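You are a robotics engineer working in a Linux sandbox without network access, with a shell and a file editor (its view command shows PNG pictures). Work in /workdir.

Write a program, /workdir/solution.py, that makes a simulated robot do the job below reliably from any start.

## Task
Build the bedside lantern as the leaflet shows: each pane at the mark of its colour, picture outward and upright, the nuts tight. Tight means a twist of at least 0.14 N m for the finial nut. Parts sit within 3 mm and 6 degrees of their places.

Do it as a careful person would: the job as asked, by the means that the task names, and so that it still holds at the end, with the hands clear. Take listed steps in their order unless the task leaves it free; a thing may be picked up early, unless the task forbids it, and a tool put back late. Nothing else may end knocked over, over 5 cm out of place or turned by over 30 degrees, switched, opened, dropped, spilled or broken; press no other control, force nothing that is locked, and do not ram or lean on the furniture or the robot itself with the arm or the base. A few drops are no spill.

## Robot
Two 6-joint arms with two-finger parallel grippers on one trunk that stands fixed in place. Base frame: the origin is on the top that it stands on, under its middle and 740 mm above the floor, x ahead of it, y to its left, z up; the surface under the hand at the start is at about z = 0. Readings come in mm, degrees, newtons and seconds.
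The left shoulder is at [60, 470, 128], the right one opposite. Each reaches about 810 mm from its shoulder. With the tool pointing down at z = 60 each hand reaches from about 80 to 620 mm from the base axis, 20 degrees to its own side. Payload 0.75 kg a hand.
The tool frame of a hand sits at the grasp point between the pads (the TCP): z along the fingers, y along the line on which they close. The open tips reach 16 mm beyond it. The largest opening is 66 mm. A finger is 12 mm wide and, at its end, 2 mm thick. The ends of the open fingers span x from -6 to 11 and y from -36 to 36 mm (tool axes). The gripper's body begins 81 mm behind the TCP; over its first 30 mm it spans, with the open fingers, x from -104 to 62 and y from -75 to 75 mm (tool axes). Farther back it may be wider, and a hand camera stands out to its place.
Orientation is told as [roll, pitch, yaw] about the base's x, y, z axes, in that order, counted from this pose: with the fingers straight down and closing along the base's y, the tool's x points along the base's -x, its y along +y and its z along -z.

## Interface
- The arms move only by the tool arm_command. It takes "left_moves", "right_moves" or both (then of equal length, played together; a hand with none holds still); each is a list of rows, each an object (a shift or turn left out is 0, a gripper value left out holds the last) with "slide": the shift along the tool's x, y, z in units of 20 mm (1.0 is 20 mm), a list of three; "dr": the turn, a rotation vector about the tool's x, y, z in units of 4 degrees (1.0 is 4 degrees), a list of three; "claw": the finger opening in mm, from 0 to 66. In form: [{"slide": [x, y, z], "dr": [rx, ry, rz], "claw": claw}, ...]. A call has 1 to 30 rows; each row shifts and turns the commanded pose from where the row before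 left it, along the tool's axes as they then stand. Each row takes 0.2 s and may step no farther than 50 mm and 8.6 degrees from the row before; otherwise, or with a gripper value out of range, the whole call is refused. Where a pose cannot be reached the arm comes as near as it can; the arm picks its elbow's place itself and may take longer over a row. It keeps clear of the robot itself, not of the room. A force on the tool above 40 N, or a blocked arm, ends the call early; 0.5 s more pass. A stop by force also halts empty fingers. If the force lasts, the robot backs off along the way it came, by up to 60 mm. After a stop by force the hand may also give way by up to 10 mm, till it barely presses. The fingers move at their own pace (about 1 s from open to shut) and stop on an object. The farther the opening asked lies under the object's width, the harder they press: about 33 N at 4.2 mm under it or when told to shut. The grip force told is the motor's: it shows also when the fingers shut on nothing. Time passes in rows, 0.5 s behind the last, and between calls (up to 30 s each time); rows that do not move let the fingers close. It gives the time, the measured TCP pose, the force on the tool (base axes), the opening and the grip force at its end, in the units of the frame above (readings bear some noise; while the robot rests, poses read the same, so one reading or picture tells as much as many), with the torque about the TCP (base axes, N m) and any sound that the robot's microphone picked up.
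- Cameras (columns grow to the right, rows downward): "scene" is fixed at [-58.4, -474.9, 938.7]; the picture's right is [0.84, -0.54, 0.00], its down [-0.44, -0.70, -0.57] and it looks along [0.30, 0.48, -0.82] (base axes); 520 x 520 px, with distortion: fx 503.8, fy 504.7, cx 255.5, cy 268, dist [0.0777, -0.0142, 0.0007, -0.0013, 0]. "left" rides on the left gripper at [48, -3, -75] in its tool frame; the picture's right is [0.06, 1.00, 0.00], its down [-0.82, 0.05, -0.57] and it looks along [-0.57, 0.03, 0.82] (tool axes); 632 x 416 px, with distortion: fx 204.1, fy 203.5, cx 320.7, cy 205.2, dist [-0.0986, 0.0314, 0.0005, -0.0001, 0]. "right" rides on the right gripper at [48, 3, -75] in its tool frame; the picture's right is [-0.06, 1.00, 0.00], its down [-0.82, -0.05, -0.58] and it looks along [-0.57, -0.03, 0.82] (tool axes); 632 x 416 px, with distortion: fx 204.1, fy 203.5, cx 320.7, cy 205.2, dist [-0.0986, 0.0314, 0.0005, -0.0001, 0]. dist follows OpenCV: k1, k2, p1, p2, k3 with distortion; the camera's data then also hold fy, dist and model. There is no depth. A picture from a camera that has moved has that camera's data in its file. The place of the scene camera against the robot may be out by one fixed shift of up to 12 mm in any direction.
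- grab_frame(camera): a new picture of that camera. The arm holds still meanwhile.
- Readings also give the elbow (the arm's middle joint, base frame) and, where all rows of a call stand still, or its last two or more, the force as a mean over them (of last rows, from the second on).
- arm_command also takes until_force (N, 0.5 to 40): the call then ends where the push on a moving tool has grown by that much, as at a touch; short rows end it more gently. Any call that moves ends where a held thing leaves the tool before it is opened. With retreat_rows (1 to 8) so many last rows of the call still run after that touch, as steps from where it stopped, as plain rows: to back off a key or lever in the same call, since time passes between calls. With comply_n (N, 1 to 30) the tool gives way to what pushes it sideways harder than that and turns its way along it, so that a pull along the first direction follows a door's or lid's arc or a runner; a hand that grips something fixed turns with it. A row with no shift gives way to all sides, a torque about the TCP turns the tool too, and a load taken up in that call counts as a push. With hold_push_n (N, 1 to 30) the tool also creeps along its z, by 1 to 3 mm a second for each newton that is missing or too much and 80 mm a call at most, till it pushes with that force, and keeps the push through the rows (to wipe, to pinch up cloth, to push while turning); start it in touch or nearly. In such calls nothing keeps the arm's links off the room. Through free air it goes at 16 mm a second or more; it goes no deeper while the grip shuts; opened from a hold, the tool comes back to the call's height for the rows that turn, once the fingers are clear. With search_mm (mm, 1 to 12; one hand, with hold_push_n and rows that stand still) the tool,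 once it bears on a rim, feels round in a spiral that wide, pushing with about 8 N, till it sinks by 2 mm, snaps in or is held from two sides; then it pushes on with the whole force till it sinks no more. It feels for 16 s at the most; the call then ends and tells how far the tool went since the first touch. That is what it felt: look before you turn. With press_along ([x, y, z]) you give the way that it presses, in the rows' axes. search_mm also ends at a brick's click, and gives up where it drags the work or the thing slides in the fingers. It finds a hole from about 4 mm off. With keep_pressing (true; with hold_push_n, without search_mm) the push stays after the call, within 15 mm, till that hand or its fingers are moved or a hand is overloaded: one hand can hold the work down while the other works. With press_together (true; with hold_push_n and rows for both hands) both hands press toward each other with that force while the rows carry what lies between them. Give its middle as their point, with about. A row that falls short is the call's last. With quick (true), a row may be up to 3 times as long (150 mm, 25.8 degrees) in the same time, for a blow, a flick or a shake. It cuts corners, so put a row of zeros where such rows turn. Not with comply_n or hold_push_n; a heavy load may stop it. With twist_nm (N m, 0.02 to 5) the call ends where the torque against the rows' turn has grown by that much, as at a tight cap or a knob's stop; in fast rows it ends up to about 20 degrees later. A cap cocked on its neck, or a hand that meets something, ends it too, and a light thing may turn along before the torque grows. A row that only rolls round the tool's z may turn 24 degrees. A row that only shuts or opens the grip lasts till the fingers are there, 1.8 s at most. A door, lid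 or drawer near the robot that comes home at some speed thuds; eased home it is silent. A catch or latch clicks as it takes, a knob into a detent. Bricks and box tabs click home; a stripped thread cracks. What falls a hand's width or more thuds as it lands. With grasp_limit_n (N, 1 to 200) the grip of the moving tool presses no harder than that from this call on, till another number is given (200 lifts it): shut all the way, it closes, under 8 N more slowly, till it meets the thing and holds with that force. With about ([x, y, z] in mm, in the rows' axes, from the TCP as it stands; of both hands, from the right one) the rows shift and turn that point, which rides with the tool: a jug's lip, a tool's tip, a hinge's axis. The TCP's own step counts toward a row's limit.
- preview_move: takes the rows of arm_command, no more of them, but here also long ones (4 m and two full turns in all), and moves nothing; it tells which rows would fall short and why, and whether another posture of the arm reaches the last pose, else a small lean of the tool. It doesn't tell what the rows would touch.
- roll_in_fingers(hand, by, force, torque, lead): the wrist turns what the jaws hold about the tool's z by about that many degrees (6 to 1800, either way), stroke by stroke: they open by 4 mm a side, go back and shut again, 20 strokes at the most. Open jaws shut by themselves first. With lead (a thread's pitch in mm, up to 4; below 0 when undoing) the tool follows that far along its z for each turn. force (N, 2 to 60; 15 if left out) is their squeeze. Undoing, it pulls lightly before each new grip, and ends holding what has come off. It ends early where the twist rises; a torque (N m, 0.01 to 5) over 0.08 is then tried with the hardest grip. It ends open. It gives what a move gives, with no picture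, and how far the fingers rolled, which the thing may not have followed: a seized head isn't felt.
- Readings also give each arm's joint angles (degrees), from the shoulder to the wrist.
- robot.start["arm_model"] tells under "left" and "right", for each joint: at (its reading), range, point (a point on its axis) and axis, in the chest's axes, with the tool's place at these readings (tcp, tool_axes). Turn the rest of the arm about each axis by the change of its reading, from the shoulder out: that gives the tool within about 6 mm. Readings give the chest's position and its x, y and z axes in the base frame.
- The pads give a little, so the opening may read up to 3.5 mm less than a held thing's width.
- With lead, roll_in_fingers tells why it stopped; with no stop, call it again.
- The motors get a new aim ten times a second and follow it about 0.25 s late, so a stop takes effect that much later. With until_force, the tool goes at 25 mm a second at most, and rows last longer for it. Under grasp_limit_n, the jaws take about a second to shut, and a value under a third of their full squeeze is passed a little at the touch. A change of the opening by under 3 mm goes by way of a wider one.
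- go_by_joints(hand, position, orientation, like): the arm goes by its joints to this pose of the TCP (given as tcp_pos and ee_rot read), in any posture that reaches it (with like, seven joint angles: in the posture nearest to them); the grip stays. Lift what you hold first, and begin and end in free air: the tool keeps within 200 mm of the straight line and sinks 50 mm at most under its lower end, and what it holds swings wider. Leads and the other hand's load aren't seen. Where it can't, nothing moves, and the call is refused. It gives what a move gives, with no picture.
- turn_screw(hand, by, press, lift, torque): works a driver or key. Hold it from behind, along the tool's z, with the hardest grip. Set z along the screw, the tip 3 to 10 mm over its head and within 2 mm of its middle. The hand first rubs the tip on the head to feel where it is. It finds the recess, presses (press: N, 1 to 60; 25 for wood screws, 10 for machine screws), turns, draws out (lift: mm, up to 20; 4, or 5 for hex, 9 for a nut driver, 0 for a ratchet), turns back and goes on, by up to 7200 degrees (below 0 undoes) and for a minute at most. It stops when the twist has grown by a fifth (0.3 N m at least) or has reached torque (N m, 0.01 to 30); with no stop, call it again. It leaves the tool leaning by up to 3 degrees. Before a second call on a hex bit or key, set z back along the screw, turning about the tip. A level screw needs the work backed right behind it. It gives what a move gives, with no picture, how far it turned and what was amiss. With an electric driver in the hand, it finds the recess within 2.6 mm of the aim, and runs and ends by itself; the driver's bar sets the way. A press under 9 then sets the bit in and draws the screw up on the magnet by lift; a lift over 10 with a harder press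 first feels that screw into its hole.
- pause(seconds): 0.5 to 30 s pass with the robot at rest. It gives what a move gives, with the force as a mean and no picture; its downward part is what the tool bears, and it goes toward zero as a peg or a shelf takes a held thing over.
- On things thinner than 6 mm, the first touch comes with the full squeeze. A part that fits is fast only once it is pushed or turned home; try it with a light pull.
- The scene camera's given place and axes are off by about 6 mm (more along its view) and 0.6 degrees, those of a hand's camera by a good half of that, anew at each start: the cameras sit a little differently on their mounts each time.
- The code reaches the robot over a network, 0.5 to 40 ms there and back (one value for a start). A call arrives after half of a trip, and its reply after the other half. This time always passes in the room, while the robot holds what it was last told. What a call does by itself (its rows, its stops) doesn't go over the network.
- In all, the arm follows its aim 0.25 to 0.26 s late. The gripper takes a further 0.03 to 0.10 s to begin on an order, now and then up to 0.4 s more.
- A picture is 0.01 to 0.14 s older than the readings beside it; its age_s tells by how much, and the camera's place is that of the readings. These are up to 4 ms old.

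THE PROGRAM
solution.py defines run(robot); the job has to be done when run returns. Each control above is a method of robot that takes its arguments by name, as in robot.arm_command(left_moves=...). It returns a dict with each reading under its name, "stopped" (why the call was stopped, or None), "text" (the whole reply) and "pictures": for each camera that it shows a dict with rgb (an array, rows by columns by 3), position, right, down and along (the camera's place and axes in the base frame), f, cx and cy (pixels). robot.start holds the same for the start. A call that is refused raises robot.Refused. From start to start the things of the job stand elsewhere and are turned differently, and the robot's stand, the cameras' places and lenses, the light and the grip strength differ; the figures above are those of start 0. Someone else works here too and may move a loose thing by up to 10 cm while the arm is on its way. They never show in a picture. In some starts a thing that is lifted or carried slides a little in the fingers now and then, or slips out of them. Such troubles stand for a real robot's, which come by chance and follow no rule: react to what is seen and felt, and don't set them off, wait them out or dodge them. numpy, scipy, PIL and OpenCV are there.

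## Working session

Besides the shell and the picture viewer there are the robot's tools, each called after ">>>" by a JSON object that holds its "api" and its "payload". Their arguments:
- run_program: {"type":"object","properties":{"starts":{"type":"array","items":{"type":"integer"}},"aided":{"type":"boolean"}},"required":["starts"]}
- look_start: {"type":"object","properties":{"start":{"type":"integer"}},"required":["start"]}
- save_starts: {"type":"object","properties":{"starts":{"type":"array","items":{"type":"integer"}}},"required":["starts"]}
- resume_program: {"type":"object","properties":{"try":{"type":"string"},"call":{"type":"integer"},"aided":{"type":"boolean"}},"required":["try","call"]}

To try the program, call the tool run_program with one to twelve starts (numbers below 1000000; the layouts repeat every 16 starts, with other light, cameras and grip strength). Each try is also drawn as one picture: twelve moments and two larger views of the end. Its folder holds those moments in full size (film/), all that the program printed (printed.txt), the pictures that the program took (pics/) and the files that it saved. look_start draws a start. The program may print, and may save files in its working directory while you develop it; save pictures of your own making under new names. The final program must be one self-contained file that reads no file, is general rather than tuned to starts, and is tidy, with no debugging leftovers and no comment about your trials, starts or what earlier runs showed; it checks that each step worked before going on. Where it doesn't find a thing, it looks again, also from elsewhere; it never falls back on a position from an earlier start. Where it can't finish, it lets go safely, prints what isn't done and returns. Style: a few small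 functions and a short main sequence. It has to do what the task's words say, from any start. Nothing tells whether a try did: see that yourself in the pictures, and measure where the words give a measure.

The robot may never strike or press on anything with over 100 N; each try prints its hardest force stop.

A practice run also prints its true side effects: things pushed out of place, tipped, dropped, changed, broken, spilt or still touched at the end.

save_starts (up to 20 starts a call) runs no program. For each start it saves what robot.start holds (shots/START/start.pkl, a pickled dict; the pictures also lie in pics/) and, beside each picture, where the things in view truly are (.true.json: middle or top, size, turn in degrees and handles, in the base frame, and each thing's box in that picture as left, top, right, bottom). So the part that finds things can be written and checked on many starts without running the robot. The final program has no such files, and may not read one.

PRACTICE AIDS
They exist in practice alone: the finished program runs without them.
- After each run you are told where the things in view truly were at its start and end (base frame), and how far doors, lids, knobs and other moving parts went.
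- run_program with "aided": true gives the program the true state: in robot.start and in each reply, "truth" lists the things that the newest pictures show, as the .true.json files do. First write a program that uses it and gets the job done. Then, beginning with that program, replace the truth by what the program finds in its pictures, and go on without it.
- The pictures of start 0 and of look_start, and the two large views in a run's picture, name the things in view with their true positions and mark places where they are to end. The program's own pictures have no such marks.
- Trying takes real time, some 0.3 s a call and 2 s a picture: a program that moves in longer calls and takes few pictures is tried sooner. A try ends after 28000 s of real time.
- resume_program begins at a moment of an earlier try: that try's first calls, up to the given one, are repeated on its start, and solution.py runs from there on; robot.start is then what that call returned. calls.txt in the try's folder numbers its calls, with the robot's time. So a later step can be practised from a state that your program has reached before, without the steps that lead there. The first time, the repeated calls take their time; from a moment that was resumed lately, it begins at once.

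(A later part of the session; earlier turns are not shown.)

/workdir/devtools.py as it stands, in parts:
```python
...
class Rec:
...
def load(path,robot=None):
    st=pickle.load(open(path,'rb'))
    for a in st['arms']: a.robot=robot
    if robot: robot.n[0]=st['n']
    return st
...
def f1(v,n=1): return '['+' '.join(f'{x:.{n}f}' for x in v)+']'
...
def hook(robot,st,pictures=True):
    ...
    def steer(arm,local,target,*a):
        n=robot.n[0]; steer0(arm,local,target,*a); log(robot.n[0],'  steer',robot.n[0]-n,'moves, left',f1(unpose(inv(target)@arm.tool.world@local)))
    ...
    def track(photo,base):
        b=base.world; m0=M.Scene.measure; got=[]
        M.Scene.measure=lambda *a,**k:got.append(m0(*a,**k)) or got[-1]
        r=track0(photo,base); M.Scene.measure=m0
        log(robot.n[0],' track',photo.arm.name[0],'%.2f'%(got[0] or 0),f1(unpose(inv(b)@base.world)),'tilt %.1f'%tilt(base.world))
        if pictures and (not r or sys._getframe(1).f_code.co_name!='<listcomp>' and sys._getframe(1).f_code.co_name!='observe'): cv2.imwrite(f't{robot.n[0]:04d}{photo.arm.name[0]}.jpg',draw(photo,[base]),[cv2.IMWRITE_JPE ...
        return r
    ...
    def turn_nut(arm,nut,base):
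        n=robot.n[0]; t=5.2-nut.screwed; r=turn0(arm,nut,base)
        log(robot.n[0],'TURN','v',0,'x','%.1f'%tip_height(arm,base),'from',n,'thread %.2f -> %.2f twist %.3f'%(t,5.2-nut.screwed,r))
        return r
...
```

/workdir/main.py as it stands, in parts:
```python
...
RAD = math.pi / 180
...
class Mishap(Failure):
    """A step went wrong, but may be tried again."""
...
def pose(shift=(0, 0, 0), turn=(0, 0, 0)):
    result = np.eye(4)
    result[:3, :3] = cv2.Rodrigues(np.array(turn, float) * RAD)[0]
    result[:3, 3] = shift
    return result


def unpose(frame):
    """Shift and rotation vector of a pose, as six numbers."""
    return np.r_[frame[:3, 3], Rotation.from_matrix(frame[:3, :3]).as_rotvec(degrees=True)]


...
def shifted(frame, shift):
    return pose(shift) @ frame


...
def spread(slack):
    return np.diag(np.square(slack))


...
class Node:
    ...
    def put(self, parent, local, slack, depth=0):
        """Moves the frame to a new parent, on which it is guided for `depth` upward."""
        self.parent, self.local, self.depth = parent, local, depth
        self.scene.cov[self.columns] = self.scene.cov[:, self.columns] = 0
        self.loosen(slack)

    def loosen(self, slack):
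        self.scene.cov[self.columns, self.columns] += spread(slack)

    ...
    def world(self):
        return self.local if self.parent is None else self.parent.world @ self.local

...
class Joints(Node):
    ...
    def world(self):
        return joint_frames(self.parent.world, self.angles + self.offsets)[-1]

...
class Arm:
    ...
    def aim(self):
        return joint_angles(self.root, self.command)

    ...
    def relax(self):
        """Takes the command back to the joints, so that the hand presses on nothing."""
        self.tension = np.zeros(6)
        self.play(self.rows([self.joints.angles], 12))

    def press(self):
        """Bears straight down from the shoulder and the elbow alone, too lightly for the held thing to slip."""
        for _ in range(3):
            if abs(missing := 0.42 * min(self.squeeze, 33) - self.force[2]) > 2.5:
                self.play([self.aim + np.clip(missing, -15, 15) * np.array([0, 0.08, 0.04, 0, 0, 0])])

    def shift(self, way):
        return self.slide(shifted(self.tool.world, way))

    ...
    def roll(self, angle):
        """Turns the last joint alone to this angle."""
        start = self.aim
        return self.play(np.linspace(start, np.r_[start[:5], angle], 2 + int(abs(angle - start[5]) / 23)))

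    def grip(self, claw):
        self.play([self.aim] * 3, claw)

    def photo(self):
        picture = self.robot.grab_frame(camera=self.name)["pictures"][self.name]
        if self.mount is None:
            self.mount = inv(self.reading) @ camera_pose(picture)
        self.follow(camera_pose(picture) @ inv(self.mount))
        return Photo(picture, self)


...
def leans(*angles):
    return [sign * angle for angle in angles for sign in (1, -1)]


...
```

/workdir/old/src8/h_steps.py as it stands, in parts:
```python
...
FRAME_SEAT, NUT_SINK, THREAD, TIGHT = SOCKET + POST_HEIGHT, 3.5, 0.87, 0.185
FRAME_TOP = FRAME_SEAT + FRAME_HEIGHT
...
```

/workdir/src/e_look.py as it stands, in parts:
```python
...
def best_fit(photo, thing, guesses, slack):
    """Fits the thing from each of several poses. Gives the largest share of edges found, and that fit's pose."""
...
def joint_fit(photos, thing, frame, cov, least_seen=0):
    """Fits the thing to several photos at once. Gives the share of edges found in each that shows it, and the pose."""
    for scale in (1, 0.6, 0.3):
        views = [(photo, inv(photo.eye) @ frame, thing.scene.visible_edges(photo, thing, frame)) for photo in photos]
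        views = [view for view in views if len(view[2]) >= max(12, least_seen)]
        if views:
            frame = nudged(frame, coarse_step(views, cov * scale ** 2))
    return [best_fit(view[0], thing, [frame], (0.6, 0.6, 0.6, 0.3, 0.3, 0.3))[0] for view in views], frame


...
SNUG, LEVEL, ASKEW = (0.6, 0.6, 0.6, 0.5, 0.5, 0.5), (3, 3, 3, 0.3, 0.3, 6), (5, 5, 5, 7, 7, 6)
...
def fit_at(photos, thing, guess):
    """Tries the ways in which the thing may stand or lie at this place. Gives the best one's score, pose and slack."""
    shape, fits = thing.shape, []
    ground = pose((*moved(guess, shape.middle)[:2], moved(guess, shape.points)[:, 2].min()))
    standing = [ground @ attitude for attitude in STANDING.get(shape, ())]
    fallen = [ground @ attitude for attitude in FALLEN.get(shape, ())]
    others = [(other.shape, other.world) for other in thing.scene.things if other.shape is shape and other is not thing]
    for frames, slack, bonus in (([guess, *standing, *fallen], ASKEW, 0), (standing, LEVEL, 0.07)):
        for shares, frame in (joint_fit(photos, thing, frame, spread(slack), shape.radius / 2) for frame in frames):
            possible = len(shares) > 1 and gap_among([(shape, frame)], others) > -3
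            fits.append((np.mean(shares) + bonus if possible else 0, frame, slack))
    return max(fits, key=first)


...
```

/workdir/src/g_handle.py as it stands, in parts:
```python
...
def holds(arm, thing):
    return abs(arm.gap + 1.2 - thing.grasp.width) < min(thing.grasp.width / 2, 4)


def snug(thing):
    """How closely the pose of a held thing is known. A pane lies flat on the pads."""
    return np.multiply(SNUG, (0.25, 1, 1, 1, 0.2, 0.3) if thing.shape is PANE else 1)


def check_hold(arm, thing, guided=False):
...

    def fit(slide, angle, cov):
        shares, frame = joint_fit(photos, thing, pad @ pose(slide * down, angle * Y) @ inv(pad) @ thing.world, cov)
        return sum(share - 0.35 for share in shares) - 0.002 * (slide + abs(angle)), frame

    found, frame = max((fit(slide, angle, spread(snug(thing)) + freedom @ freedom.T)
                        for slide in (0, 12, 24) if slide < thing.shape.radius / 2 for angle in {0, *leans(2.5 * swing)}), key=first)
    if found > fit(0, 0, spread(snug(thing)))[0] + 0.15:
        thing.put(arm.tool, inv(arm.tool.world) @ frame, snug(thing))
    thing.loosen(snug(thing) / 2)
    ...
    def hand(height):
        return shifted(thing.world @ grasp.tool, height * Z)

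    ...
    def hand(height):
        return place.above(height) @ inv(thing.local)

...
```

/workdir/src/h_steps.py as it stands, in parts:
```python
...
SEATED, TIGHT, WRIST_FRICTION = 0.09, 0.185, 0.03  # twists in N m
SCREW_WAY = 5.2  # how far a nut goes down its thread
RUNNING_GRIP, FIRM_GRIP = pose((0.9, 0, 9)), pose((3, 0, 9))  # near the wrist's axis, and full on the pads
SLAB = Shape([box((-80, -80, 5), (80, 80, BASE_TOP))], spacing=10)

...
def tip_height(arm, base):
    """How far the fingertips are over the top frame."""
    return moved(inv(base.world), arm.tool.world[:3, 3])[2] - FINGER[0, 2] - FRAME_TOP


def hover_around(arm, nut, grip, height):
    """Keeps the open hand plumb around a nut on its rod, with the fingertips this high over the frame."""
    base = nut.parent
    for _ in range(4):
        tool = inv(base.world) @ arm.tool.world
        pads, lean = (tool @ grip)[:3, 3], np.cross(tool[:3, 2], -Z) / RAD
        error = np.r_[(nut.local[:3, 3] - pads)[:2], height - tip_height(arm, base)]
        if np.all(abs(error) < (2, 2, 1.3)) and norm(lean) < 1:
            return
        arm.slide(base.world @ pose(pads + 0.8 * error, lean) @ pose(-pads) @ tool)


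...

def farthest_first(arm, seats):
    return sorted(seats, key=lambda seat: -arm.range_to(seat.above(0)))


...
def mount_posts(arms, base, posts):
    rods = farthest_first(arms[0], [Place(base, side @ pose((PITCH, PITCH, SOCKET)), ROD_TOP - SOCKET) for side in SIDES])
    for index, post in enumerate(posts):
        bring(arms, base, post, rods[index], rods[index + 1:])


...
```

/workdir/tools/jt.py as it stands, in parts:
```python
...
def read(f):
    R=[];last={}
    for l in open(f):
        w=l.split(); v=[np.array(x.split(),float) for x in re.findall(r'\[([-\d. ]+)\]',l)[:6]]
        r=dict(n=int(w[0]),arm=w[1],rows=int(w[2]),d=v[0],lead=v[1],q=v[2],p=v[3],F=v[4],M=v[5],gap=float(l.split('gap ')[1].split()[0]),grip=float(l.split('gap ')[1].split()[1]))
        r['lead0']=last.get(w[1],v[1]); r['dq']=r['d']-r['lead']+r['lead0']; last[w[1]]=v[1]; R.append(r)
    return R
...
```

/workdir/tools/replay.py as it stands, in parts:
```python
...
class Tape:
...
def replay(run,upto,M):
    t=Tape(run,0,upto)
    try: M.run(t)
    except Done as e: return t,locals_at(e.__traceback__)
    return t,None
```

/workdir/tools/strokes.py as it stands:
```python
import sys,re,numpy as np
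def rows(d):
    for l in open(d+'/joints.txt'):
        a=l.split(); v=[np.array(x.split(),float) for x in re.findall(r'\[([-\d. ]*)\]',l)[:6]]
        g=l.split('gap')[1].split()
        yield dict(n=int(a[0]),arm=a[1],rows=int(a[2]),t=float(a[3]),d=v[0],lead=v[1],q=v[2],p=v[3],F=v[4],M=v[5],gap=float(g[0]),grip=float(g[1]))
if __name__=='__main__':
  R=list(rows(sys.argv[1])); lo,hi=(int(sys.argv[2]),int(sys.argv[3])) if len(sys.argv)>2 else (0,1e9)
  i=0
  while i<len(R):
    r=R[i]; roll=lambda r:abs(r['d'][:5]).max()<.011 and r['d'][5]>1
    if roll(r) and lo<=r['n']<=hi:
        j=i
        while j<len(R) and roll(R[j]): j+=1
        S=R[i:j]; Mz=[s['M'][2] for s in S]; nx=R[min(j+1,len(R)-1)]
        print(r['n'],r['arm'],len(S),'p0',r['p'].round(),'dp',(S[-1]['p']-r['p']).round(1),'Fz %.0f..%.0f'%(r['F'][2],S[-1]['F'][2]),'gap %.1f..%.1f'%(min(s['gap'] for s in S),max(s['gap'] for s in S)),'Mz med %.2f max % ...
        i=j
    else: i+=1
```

```bash
cd /workdir; cat /tmp/ch.py; cat /tmp/tq2.py; cat tools/dry.py; cat build.sh; ls runs | tail -8
```

```text
import sys; sys.path[:0]=['/workdir','/workdir/tools']
from devtools import *
import replay
run,sn,upto=sys.argv[1],sys.argv[2],int(sys.argv[3])
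t=replay.Tape(run,0,upto); st=load(f'runs/{run}/{sn}.pkl',t); arms=st['arms']; base=st['base']
jf=M.joint_fit; ims=[]
def joint_fit(photos,thing,frame,cov,*a):
    r=jf(photos,thing,frame,cov,*a)
    if sys._getframe(1).f_code.co_name=='fit':
        L=sys._getframe(1).f_locals
        print(t.n[0],'slide',L['slide'],'angle',L['angle'],'shares',np.round(r[0],2),'edges',[len(thing.scene.visible_edges(p,thing,r[1])) for p in photos],f1(unpose(inv(thing.world)@r[1])))
        if t.n[0]==int(sys.argv[4]) and L['angle']==0 and L['slide'] in(0,24) and len(ims)<2:
            l=thing.local; thing.local=inv(thing.parent.world)@r[1]; ims.append(np.hstack([draw(p,[thing],1) for p in photos])); thing.local=l
    return r
M.joint_fit=joint_fit
try: M.mount_posts(arms,base,st['parts'][1])
except replay.Done: print('done')
cv2.imwrite('/tmp/a.jpg',np.vstack(ims))
import sys,glob,re; sys.path[:0]=['/workdir/tools']
from strokes import *
for d in sys.argv[1:]:
    R={r['n']:r for r in rows('/workdir/runs/'+d)}; L=open('/workdir/runs/'+d+'/log.txt').read().split('\n'); ecc=''
    print(d)
    for l in L:
        a=l.split()
        if len(a)>2 and a[1]=='NEW_STROKE': ecc=re.search(r'ecc (\[.*?\])',l)[1]
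        if len(a)>2 and a[1]=='TURN' and float(a[-1])>0.06:
            S=[R[n] for n in range(int(a[7])+1,int(a[0])+1) if n in R][-9:]
            print(' ',a[0],'ecc',ecc,'th',a[11],' '.join('%.0f:%.0f/%.1f'%(r['d'][5],100*(r['M'][2]-.03),r['gap']) for r in S))
import sys; sys.path[:0]=['/workdir','/workdir/tools']
from devtools import *
import io
with contextlib.redirect_stdout(io.StringIO()): from layouts import things
LIE={(1,'nut'):(116,-27),(4,'nut'):(116,-92),(13,'nut'):(116,13),(2,'candle'):(90,-178),(4,'candle'):(90,175),(12,'candle'):(90,-175),(10,'candle'):(17,177),(2,'roof'):(11,-90),(4,'roof'):(9,-175),(13,'roof'):(8,-87),(15,'roof'):(7,-88)}
class Bot:
    class Refused(Exception): pass
    def __init__(s,i):
        s.start=Fake(i).start; s.r={k:v for k,v in s.start.items() if k!='pictures'}; s.r['stopped']=None; s.r['text']=''; s.width=0; s.n=0; s.t=0; s.turn=0
        s.T={h:pose(s.r[h+'_tcp_pos'],Rotation.from_euler('xyz',s.r[h+'_ee_rot'],degrees=True).as_rotvec(degrees=True))@pose(turn=180*Y) for h in('left','right')}
    def arm_command(s,**k):
        (n,rows),=k.items(); h=n[:-6]; s.n+=1; s.t+=.5+.2*len(rows)
        for r in rows:
            assert norm(r['slide'])*20<50 and (norm(r['dr'])*4<8.6 or (norm(r['dr'][:2])<1e-4 and abs(r['dr'][2])*4<24)),r
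            s.T[h]=s.T[h]@pose(np.array(r['slide'])*20,np.array(r['dr'])*4)
        s.r[h+'_tcp_pos']=s.T[h][:3,3]; s.r[h+'_ee_rot']=Rotation.from_matrix((s.T[h]@pose(turn=180*Y))[:3,:3]).as_euler('xyz',degrees=True)
        s.r[h+'_finger_gap']=r['claw'] or s.width-1.2
        if len(rows)>1 and r['claw']==0 and r['dr'][2]>1 and norm(r['slide'])<1e-3: s.turn+=r['dr'][2]*4*(len(rows)-1)
        s.r[h+'_moment']=[0,0,max(0,s.turn-2150)*.008]
        return dict(s.r)
    def go_by_joints(s,**k): return dict(s.r)
def stock(i):
    def take_stock(arms):
        sc=arms[0].scene; M.survey(arms); T=things(i)
        if i==12: T.append(dict(name='battery candle',centre=[28,65,19],tilt=90,yaw=92,foot_top_z=[0,38]))
        g=lambda n:[t for t in T if t['name'].endswith(n)]
        c=g('frame')[0]['centre']; jig=Node(sc,sc.table,pose((c[0]-65,c[1]+205,0))); sc.board=jig.world; sc.fixtures+=[(x,jig.world) for x in(BOARD,RACKS,LEAFLET)]
        b=g('base')[0]; base=Node(sc,sc.table,pose((*b['centre'][:2],9),(b['yaw']+90)*Z),shape=BASE,name='base')
        posts=[Node(sc,jig,p,shape=POST,name='post') for p in POSTS_IN_JIG]; panes=[Node(sc,jig,PANES_IN_JIG[k],shape=PANE,name=n+' pane') for k,n in zip((1,2,3,0),MARKS)]
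        frame=Node(sc,jig,FRAME_IN_JIG,shape=FRAME,name='frame')
        def loose(n,sh,mid):
            o=[]
            for t in g(n):
                P=pose(turn=t['yaw']*Z)
                if t['tilt']>5: a,h=LIE[i,n]; P=pose(turn=a*np.cross(Z,pose(turn=h*Z)[:3,0]))@P
                o.append(Node(sc,sc.table,pose(t['centre'])@P@pose(-mid*Z),shape=sh,name=n))
            return o
        return base,(loose('candle',CANDLE,29)[0],posts,panes,frame,loose('nut',NUT,12),loose('roof',ROOF,22)[0])
    return take_stock
M.Arm.allowance=lambda a,q:np.zeros(6); M.Arm.photo=lambda a:a; M.measure_mount=lambda p:0
M.look=lambda p,things=None:{t:1 for t in things or ()}
M.track=lambda p,b:True; M.Arm.press=lambda a:None
M.best_fit=lambda p,t,g,s:(1,t.world)
M.joint_fit=lambda p,t,f,c,n=0:([1,1] if np.allclose(f,t.world) else [0,0],f)
along0=M.move_along
def along_(a,t,p,h):
    along0(a,t,p,max(h,0 if p.depth else -1)); return p.offset(t)[2]-h
M.move_along=along_
def inspect_(arms,t):
    m=moved(t.world,t.shape.middle); a=min(arms,key=lambda a:norm(m-a.root[:3,3])); n=len(M.photos_of(a,m,150+t.shape.radius))
    if n<3: OUT.append(f'(views {n})')
    return True
M.inspect=inspect_
plan0,watch0,site0,slide0=M.plan,M.watch,M.work_site,M.Arm.slide
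def plan_(arms,t,*a):
    t0=time.process_time(); r=plan0(arms,t,*a); arms[0].robot.width=r[1].width; arms[0].robot.turn=0
    e=sum(easiest_hold(t,r[0],r[1],p)[0] for p in r[2:4]); lean=round(tilt(r[1].tool@pose(turn=180*Y)))*np.sign(r[1].tool[2,0])
    OUT.append(f"{t.name.split()[0][:4]}:{r[0].name[0]}{lean:+.0f}/{e:.0f}"+('' if r[4] else '>'+f1(r[3].above(0)[:3,3],0)+('lie' if tilt(r[3].local)>9 else ''))+(f'({time.process_time()-t0:.0f}s)' if time.process_time()-t0>3 else '')); return r
def watch_(a,*k):
    n=a.robot.n; watch0(a,*k)
    if a.robot.n==n: OUT.append('(NOWATCH)')
def site_(arms,b):
    r=site0(arms,b); OUT.append('site'+f1(r[:2],0)+f1((r-b.world[:3,3])[:2],0)); return r
def slide_(a,T):
    r=slide0(a,T); q=a.joints.angles; c=a.scene.clearance(a.body(q,66)[1:],a.held); o=min(gap_between(*x,*y) for x in a.body(q,66) for y in a.other.body(a.other.joints.angles,66))
    for bad,n in ((c<4,'CLOSE'),(o<20,'ARMS'),(not a.reaches(T),'REACH')):
        if bad and not OUT[-1:]==[n]: OUT.append(n)
    return r
route0=M.Arm.route
def route_(a,T,claw):
    r=route0(a,T,claw)
    if r is None and 'watch' not in sys._getframe(1).f_code.co_name:
        OUT.append('NOWAY'+a.name[0]+sys._getframe(3).f_code.co_name+f1(a.tool.world[:3,3],0)+f1(T[:3,3],0)+'%.0f/%.0f'%(a.clearance(a.joints.angles,claw),a.clearance(a.solve(T),claw)))
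    return r
M.Arm.route=route_
M.plan,M.watch,M.work_site,M.Arm.slide=plan_,watch_,site_,slide_
if __name__=='__main__':
  for i in map(int,sys.argv[1:]):
    OUT=[]; t0=time.process_time(); M.take_stock=stock(i); b=Bot(i); f=io.StringIO()
    with contextlib.redirect_stdout(f): M.run(b)
    print(i,*OUT,'|',f.getvalue().replace('\n',' '),b.n,'calls %.0fs cpu %.0fs'%(b.t,time.process_time()-t0),flush=True)
#!/bin/sh
cd /workdir; cat src/*.py > main.py; python3 -c "import main"
050_start125
050_start126
050_start127
050_start97
051_start129
051_start130
051_start133
051_start141
```

```bash
cd /workdir; export OMP_NUM_THREADS=1; python3 /tmp/tq2.py 051_start130 051_start133 051_start141 | cut -c1-170; grep -n "THREAD\|NUT_SINK\|^NUT " src/b_shapes.py; grep -n "screwed" src/*.py | cut -c1-120
```

```text
051_start130
  953 ecc [1.6 0.5 8.8] th -0.17 15:-5/18.0 15:0/18.0 15:-4/18.0 15:0/18.0 15:7/18.0 15:3/18.0 15:19/18.0 5:23/18.0 5:31/18.0
  1209 ecc [1.6 -1.2 10.0] th -0.18 15:-2/18.4 15:1/18.4 15:-1/18.4 15:1/18.4 15:3/18.4 15:3/18.4 15:8/18.0 15:21/18.0 5:23/18.0
  1220 ecc [2.7 -1.0 10.8] th -0.22 15:32/18.0 5:28/18.4
  1395 ecc [0.8 -0.1 8.9] th -0.08 15:6/18.0 15:4/18.0 15:-2/18.0 15:4/18.4 15:8/18.4 15:14/18.4 5:16/18.4 5:21/18.0 5:21/18.0
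  1603 ecc [0.1 -1.6 10.3] th -0.09 15:1/18.0 15:-1/18.0 15:2/18.0 15:1/18.0 15:3/18.0 15:12/18.0 5:17/18.0 5:26/18.0 5:26/18.0
051_start133
  926 ecc [0.5 -0.3 10.1] th -0.19 15:0/18.1 15:2/18.1 15:5/18.1 15:1/18.1 15:11/18.1 5:18/18.1 5:16/18.1 5:19/18.3 5:24/18.1
  1127 ecc [2.4 -0.2 8.4] th -0.10 15:1/18.1 15:0/18.1 15:-4/18.1 15:-2/18.1 15:4/18.1 15:5/18.1 15:16/18.3 5:18/18.3 5:17/18.7
  1138 ecc [3.8 0.2 8.6] th -0.15 15:18/18.9 5:12/19.0
  1151 ecc [3.0 -0.2 11.6] th -0.20 15:15/18.8 5:16/18.9
  1164 ecc [2.9 0.2 10.3] th -0.26 15:13/18.9 5:10/19.0 5:11/19.1
  1177 ecc [3.0 0.1 9.7] th -0.30 15:18/18.8 5:10/18.9
  1191 ecc [2.8 0.2 11.0] th -0.35 15:18/18.8 5:16/18.9
  1203 ecc [2.7 -0.0 11.1] th -0.41 15:13/18.8 5:12/18.9 5:13/19.1
  1217 ecc [3.2 -0.1 10.9] th -0.47 15:15/18.7 5:14/18.9 5:11/19.1
  1230 ecc [3.8 -0.1 10.0] th -0.55 15:18/18.8 5:15/18.9 5:15/19.0 5:11/19.1
  1403 ecc [1.2 -0.3 8.9] th -0.14 15:-3/18.1 15:0/18.1 15:1/18.1 15:-2/18.1 15:6/18.1 15:8/18.1 15:17/18.1 5:23/18.1 5:20/18.3
  1616 ecc [0.7 0.3 8.2] th -0.16 15:-3/18.1 15:0/18.1 15:-1/18.1 15:6/18.1 15:15/18.1 5:22/18.1 5:16/18.3 5:14/18.6 5:20/18.9
  1634 ecc [3.6 0.1 11.6] th -0.29 15:7/19.1 15:7/18.6 15:15/18.6 5:24/18.7 5:19/18.7
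051_start141
  924 ecc [0.6 -0.9 8.8] th -0.18 15:-4/18.2 15:1/18.2 15:1/18.2 15:0/18.2 15:11/18.2 5:17/18.2 5:18/18.2 5:20/18.2 4:18/18.2
  1182 ecc [0.9 0.0 9.6] th -0.18 15:-2/18.2 15:0/18.2 15:-3/18.2 15:2/18.2 15:7/18.2 15:12/18.2 5:16/18.2 5:23/18.2 5:20/18.2
  1207 ecc [3.7 0.5 10.1] th -0.37 5:12/18.2 5:13/18.5 5:15/18.5 5:17/18.5 5:6/17.8 5:8/17.5 5:7/17.2 5:11/16.5 5:0/0.0
  1232 ecc [1.3 1.3 10.9] th -0.53 15:25/18.8 5:21/18.8
  1249 ecc [2.8 0.3 8.4] th -0.58 15:20/18.8 5:20/18.8
  1261 ecc [1.4 0.2 11.7] th -0.62 15:14/18.8 5:13/18.8
  1271 ecc [1.4 -0.4 11.2] th -0.67 15:21/18.8 5:13/18.8
  1284 ecc [2.2 0.4 10.4] th -0.72 15:21/18.8 5:15/18.8
  1297 ecc [4.6 0.1 12.6] th -0.77 15:15/18.8 5:18/18.8
  1308 ecc [3.1 0.1 10.1] th -0.82 15:21/18.8 5:19/18.8
  1350 ecc [3.1 -0.1 15.0] th -0.87 15:26/18.5 5:24/18.5
  1365 ecc [2.3 0.3 10.1] th -0.94 15:18/18.5 5:20/18.5 5:16/18.8 5:11/19.1
  1381 ecc [2.5 0.2 11.2] th -1.04 15:15/18.5 5:18/18.5 5:18/18.8 5:13/18.8 5:9/18.8 5:7/18.8
  1398 ecc [2.8 0.4 12.1] th -1.11 15:16/18.5 5:16/18.5 5:17/18.8 5:14/19.1
  1411 ecc [3.0 -0.8 11.7] th -1.17 15:23/18.2 5:18/18.5 5:18/18.8
  1620 ecc [0.4 -0.5 10.9] th -0.27 5:17/18.5 5:19/18.5 5:18/18.5 5:15/18.8 5:3/18.5 5:-2/18.2 5:9/17.8 5:-3/16.8 5:2/0.0
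  1688 ecc [0.4 -0.3 8.3] th -0.44 15:18/18.5 5:18/18.8 5:12/19.1
  1699 ecc [2.3 -0.6 9.5] th -0.50 15:22/18.5 5:21/18.5 5:18/18.8
  1919 ecc [0.1 0.4 9.4] th -0.25 15:11/18.2 5:11/18.2 5:17/18.2 5:25/18.2 5:21/18.5
85:POST_HEIGHT, PANE_HEIGHT, FRAME_HEIGHT, NUT_SINK, THREAD = 120, 115, 8, 3.3, 0.87
96:NUT = Shape([lathe([(9.8, 0), (9.8, 12.7), (2.2, 24)])], spacing=2)
src/c_vision.py:131:        self.scene, self.shape, self.name, self.grasp, self.screwed = scene, shape, name, None, 0
src/g_handle.py:165:    rise, nut.screwed = (arm.tool.world - arm.tool_at(touch))[:3, 3] @ seat.parent.world[:3, 2], 0
src/h_steps.py:91:    height = FRAME_TOP + max(SCREW_WAY - nut.screwed, 0)
src/h_steps.py:99:        step = min(320 if nut.screwed < SCREW_WAY - 1.5 else 5 if max(twists[-6:]) > SEATED else 15, 1
src/h_steps.py:101:        nut.screwed += turned * step / 360 * THREAD
src/h_steps.py:118:        twist, down = turn_nut(arm, nut, base), nut.screwed > SCREW_WAY - 0.6
```

```bash
cd /workdir; export OMP_NUM_THREADS=1; python3 - <<'EOF'
import re
def sub(path, old, new):
    s=open(path).read(); assert s.count(old)==1,(path,old,s.count(old)); open(path,'w').write(s.replace(old,new))
# 1. joint_fit gives counts too
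sub('src/e_look.py','''    """Fits the thing to several photos at once. Gives the share of edges found in each that shows it, and the pose."""''',
 '''    """Fits the thing to several photos. Gives, for each that shows it, the edges in view and the share found; and the pose."""''')
sub('src/e_look.py','''    return [best_fit(view[0], thing, [frame], (0.6, 0.6, 0.6, 0.3, 0.3, 0.3))[0] for view in views], frame
''','''    shares = [best_fit(view[0], thing, [frame], (0.6, 0.6, 0.6, 0.3, 0.3, 0.3))[0] for view in views]
    return np.array([len(view[2]) for view in views]), np.array(shares), frame
''')
sub('src/e_look.py','for shares, frame in (joint_fit(','for _, shares, frame in (joint_fit(')
sub('src/g_handle.py','''    def fit(slide, angle, cov):
        shares, frame = joint_fit(photos, thing, pad @ pose(slide * down, angle * Y) @ inv(pad) @ thing.world, cov)
        return sum(share - 0.35 for share in shares) - 0.002 * (slide + abs(angle)), frame

    found, frame = max((fit(slide, angle, spread(snug(thing)) + freedom @ freedom.T)
                        for slide in (0, 12, 24) if slide < thing.shape.radius / 2 for angle in {0, *leans(2.5 * swing)}), key=first)
    if found > fit(0, 0, spread(snug(thing)))[0] + 0.15:
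''','''    def fit(handicap, guess, play=freedom @ freedom.T):
        counts, shares, frame = joint_fit(photos, thing, guess, spread(snug(thing)) + play)
        return np.minimum(counts / thing.shape.radius, 1) @ (shares - 0.35) - handicap, frame

    guesses = [(0.002 * (slide + abs(angle)), pad @ pose(slide * down, angle * Y) @ inv(pad) @ thing.world)
               for slide in (0, 12, 24) if slide < thing.shape.radius / 2 for angle in {0, *leans(2.5 * swing)}]
    as_taken = arm.tool.world @ inv(thing.grasp.tool)
    if norm((as_taken - thing.world)[:3, 3]) > 8:
        guesses.append((0, as_taken))
    found, frame = max(itertools.starmap(fit, guesses), key=first)
    if found > fit(0, thing.world, 0)[0] + 0.15:
''')
# 2. tightening
s=open('src/h_steps.py').read()
a=s.index('def hover_around'); b=s.index('def farthest_first')
new='''def hover_around(arm, nut, height):
    """Keeps the open hand plumb around a nut on its rod, with the fingertips this high over the frame."""
    base = nut.parent
    for _ in range(4):
        tool = inv(base.world) @ arm.tool.world
        pads, lean = (tool @ NUT_GRIP)[:3, 3], np.cross(tool[:3, 2], -Z) / RAD
        error = np.r_[(nut.local[:3, 3] - pads)[:2], height - tip_height(arm, base)]
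        if np.all(abs(error) < (2, 2, 1.3)) and norm(lean) < 1:
            return
        arm.slide(base.world @ pose(pads + 0.8 * error, lean) @ pose(-pads) @ tool)


def new_stroke(arm, nut, seat, flats, lift):
    """Lets go of a nut on its rod, winds the wrist back by whole flats and takes the nut again, by a lift higher."""
    base = seat.parent
    arm.relax()
    arm.grip(36)
    leave_on_rod(nut, seat)
    if tip_height(arm, base) < 2.5:
        arm.shift(4 * Z)
    arm.roll((flats + WRIST_RANGE + 1) % FLAT - WRIST_RANGE - 1)
    base.loosen((2, 2, 0.1, 0.1, 0.1, 1.5))
    if not any(track(hand.photo(), base) for hand in (arm, arm.other)):
        raise Mishap("the base is not where it was")
    hover_around(arm, nut, 4.8 + 0.4 * (nut.local[2, 3] - FRAME_TOP) + lift)
    pads = arm.tool.world @ NUT_GRIP
    arm.steer(NUT_GRIP, shifted(pads, nut.world[:3, 3] - pads[:3, 3]), 0.6)
    arm.grip(0)
    if not holds(arm, nut):
        raise Mishap("the nut is not between the fingers")


def leave_on_rod(nut, seat):
    height = FRAME_TOP + max(SCREW_WAY - nut.screwed, 0)
    nut.put(seat.parent, shifted(seat.local, (height - seat.local[2, 3]) * Z), np.divide(SNUG, 2))


def turn_by(arm, nut, base, angle):
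    """Turns the held nut on, as far as the wrist goes. Tells if it can be turned further in this grip."""
    angle = min(angle, WRIST_RANGE - arm.aim[5])
    turned = arm.roll(arm.aim[5] + angle)
    nut.screwed += turned * angle / 360 * THREAD
    return turned and arm.aim[5] < WRIST_RANGE - 1 and tip_height(arm, base) > 1.2 and holds(arm, nut)


def turn_nut(arm, nut, base):
    """One stroke: a single move while there is thread to spare, else small steps till the nut is tight or slips.

    Gives the twist reached, and the wrist's angle at which the fingers last lay flat on the nut.
    """
    if (spare := SCREW_WAY - LAST_STROKE - nut.screwed) > 0.06:
        turn_by(arm, nut, base, spare / THREAD * 360)
        return 0, arm.aim[5]
    twists, narrowest, flats, seated, free = [], arm.gap, arm.aim[5], 0, True
    while free and seated < 7:
        free = turn_by(arm, nut, base, 5 if seated or nut.screwed > SCREW_WAY - 0.05 else 15)
        twists.append(arm.twist - WRIST_FRICTION)
        seated, narrowest = sum(twist > SEATED for twist in twists[-9:]), min(narrowest, arm.gap)
        if arm.gap < narrowest + 0.25:
            flats = arm.aim[5]
        slipping = arm.gap > narrowest + 0.5  # the nut's corners force the fingers apart
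        if seated >= 3 and (slipping or np.mean(twists[-3:]) > TIGHT):
            break
    return np.convolve(twists, np.ones(3) / 3).max(), flats


def tighten(arm, nut, seat):
    """Turns the nut down in strokes, bearing on it so that it does not draw the lantern's corner up."""
    base, needed, lift = seat.parent, TIGHT - 0.02, 0
    arm.relax()
    for _ in range(18):
        arm.press()
        twist, flats = turn_nut(arm, nut, base)
        if twist > SEATED and (nut.screwed < SCREW_WAY - 0.15 or tip_height(arm, base) < 1.2):
            lift = min(lift + 0.8, 2.4)  # the twist may come from a fingertip on the frame
        elif twist > needed:
            return leave_on_rod(nut, seat)
        elif twist > SEATED:  # weak fingers slip a little earlier, but still over the twist that is asked for
            needed = max(needed - 0.005, 0.15)
        new_stroke(arm, nut, seat, flats, lift)
    raise Mishap("a nut turns without getting tight")


'''
s=s[:a]+new+s[b:]
s=s.replace('''SCREW_WAY = 5.2  # how far a nut goes down its thread
RUNNING_GRIP, FIRM_GRIP = pose((0.9, 0, 9)), pose((3, 0, 9))  # near the wrist's axis, and full on the pads
''','''SCREW_WAY, LAST_STROKE = 5.2, 0.35  # how far a nut goes down its thread, and how much of that slowly
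FLAT, WRIST_RANGE = 45, 160  # degrees between a nut's flats, and to either side of the last joint's middle
NUT_GRIP = pose((1.5, 0, 9))  # on the pads, and near the wrist's axis
''')
open('src/h_steps.py','w').write(s)
sub('devtools.py',"""'thread %.2f -> %.2f twist %.3f'%(t,5.2-nut.screwed,r))""","""'thread %.2f -> %.2f twist %.3f'%(t,5.2-nut.screwed,r[0]))""")
sub('tools/dry.py',"M.joint_fit=lambda p,t,f,c,n=0:([1,1] if np.allclose(f,t.world) else [0,0],f)","M.joint_fit=lambda p,t,f,c,n=0:(np.array([200,200]),np.array([1,1] if np.allclose(f,t.world) else [0,0]),f)")
EOF
./build.sh
cat > /tmp/ch.py <<'EOF'
import sys; sys.path[:0]=['/workdir','/workdir/tools']
from devtools import *
import replay
run,sn,upto=sys.argv[1],sys.argv[2],int(sys.argv[3])
t=replay.Tape(run,0,upto); st=load(f'runs/{run}/{sn}.pkl',t); arms=st['arms']; base=st['base']
jf=M.joint_fit
def joint_fit(photos,thing,frame,cov,*a):
    r=jf(photos,thing,frame,cov,*a)
    if sys._getframe(1).f_code.co_name=='fit':
        L=sys._getframe(1).f_locals
        print(t.n[0],'hc %.3f'%L['handicap'],'shares',np.round(r[1],2),'edges',r[0],'score %.2f'%(np.minimum(r[0]/thing.shape.radius,1)@(r[1]-.35)-L['handicap']),f1(unpose(inv(thing.world)@r[2])))
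    return r
M.joint_fit=joint_fit
try: M.mount_posts(arms,base,st['parts'][1])
except replay.Done: print('done')
EOF
python3 /tmp/ch.py 051_start129 s01 236 | tail -34; cat tools/replay.py
```

```text
228 hc 0.000 shares [0.81] edges [121] score 0.46 [0.0 0.7 1.3 0.6 0.1 -0.1]
228 hc 0.030 shares [0.81] edges [121] score 0.43 [0.3 0.6 0.8 0.4 0.4 -0.1]
228 hc 0.030 shares [0.82] edges [119] score 0.44 [-0.1 0.9 1.5 0.7 0.0 -0.3]
228 hc 0.024 shares [0.56] edges [121] score 0.18 [4.0 0.6 -11.1 0.6 -2.5 -0.8]
228 hc 0.054 shares [0.57 0.63] edges [123  14] score 0.23 [5.1 1.0 -16.1 0.6 -2.8 0.0]
228 hc 0.054 shares [0.76] edges [120] score 0.36 [0.4 0.9 -0.2 0.6 1.0 -0.6]
228 hc 0.048 shares [0.55 0.95] edges [129  19] score 0.33 [3.1 0.8 -24.5 0.4 -1.8 -0.3]
228 hc 0.078 shares [0.45 0.55] edges [137  30] score 0.12 [7.5 0.8 -39.1 0.3 -3.3 -0.6]
228 hc 0.078 shares [0.49 0.82] edges [128  18] score 0.20 [-0.3 0.5 -26.3 0.2 0.9 -0.4]
228 hc 0.000 shares [0.81] edges [120] score 0.46 [0.1 0.7 1.0 0.6 0.3 -0.0]
235 hc 0.000 shares [0.78 0.85] edges [120 113] score 0.94 [-0.7 -0.0 0.2 -0.1 0.1 0.2]
235 hc 0.030 shares [0.79 0.85] edges [121 115] score 0.91 [-0.3 -0.2 0.4 -0.1 -0.0 0.0]
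235 hc 0.030 shares [0.81 0.86] edges [120 115] score 0.95 [-0.4 -0.1 0.7 0.0 -0.4 -0.4]
235 hc 0.024 shares [0.6  0.69] edges [119 120] score 0.57 [2.5 -0.1 -8.8 -0.1 -2.2 0.2]
235 hc 0.054 shares [0.55 0.69] edges [123 130] score 0.49 [4.8 -0.1 -17.0 -0.1 -3.1 0.4]
235 hc 0.054 shares [0.77 0.84] edges [121 117] score 0.85 [1.0 0.4 -0.2 0.1 -0.3 -0.2]
235 hc 0.048 shares [0.51 0.69] edges [125 137] score 0.45 [-1.0 -0.4 -21.8 -0.1 0.6 -0.1]
235 hc 0.078 shares [0.46 0.58] edges [137 144] score 0.27 [2.7 -0.1 -35.7 -0.2 -0.3 0.2]
235 hc 0.078 shares [0.56 0.71] edges [123 136] score 0.49 [0.5 -0.4 -18.8 -0.2 0.3 0.2]
235 hc 0.000 shares [0.78 0.85] edges [121 113] score 0.93 [-0.6 -0.3 0.3 -0.2 -0.0 -0.1]
done
"""replay(run, upto): re-runs the program of a run on its recorded replies; raises Done after call `upto`."""
import sys,pickle,os,types,cv2,numpy as np
def use_old(run):
    m=types.ModuleType('main'); sys.modules['main']=m; exec(compile(open(f'/workdir/runs/{run}/main_copy.txt').read(),f'/workdir/runs/{run}/main_copy.txt','exec'),m.__dict__); return m
class Done(BaseException): pass
def records(run):
    f=open(f'/workdir/runs/{run}/replies.pkl','rb'); st=pickle.load(f); R=[]
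    while True:
        try: R.append(pickle.load(f))
        except EOFError: return st,R
class Tape:
    class Refused(Exception): pass
    def __init__(s,run,n=0,upto=10**9,strict=True):
        s.run=run; s.start,s.R=records(run); s.n=[n]; s.upto=upto; s.strict=strict
        d=f'/workdir/runs/{run}/pics/'; F=sorted((f for f in os.listdir(d) if f.endswith('.png') and not f.startswith('000_')),key=lambda f:int(f.split('_')[0]))
        s.files=dict(zip([i+1 for i,x in enumerate(s.R) if x[0]=='grab_frame'],[d+f for f in F]))
    def __reduce__(s): return (int,())
    def __getattr__(s,k):
        if k.startswith('_'): raise AttributeError(k)
        def call(**kw):
            if s.n[0]>=min(s.upto,len(s.R)): raise Done
            k0,kw0,r=s.R[s.n[0]]; s.n[0]+=1; r=dict(r,text='')
            assert not s.strict or (k0==k and kw0.keys()==kw.keys()),('diverged',s.n[0],k,k0)
            if k0=='grab_frame':
                c=kw0['camera']; r['pictures']={c:dict(r['pictures'][c],rgb=cv2.imread(s.files[s.n[0]])[...,::-1].copy())}
            return r
        return call
def locals_at(tb):
    out={}
    while tb: out[tb.tb_frame.f_code.co_name]=dict(tb.tb_frame.f_locals); tb=tb.tb_next
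    return out
def replay(run,upto,M):
    t=Tape(run,0,upto)
    try: M.run(t)
    except Done as e: return t,locals_at(e.__traceback__)
    return t,None
```

```bash
cd /workdir; export OMP_NUM_THREADS=1; timeout 300 python3 tools/dry.py 0 1 | cut -c1-600; grep -n "REJECT\|LOWEST\b.*=\|HIGHEST\b.*=" src/*.py | head
```

```text
0 cand:r-0/13 site[273 27][0 0] post:l-30/105 post:l-20/8 post:l-20/10 post:l-0/11 yell:l-20/158 gree:l+20/70 red:l-10/0 blue:l-0/24 fram:r-0/4 nut:r-0/48 nut:r-20/0>[216 39 156](6s) nut:l-0/36 nut:r-0/32 nut:r-20/0>[216 39 156](6s) nut:l-0/27 roof:r-15/12 NOWAYlphotos_of[276 202 270][298 77 291]26/-45 | The lantern is built.  854 calls 1199s cpu 39s
1 cand:r-0/0>[120 -40 1] cand:l-0/0 site[269 176][-56 -24] post:l-10/2 post:l+10/4 post:l+10/19 post:l+10/1 yell:l-0/0 gree:l-0/0 red:l-0/3 blue:l-0/7 fram:l-0/8 NOWAYlphotos_of[296 11 110][312 31 159]5/-31 nut:l-0/133(7s) nut:r-0/0>[240 0 10](5s) NOWAYlphotos_of[135 345 280][233 -18 111]80/-55 nut:l-0/28 nut:r-0/0>[240 0 10](5s) NOWAYlphotos_of[135 345 280][233 -18 111]80/-55 nut:l-0/27 nut:r-116/39>[284 -127 24]lie(67s) nut:l+70/16>[214 176 156](9s) nut:l-0/27 roof:l-0/0 | The lantern is built.  950 calls 1328s cpu 129s
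src/a_geometry.py:93:LOWEST = np.array([-170, -85, 16, -150, 18, -168])
src/a_geometry.py:94:HIGHEST = np.array([170, 76, 158, 150, 121, 168])
src/d_arm.py:51:        return bool(np.all((LOWEST <= angles) & (angles <= HIGHEST)))
```

```bash
cd /workdir; mkdir -p old/src13; cp src/*.py old/src13/; cat solution.py
```

```text
import sys; sys.path.insert(0,"/workdir")
from devtools import full as run
```

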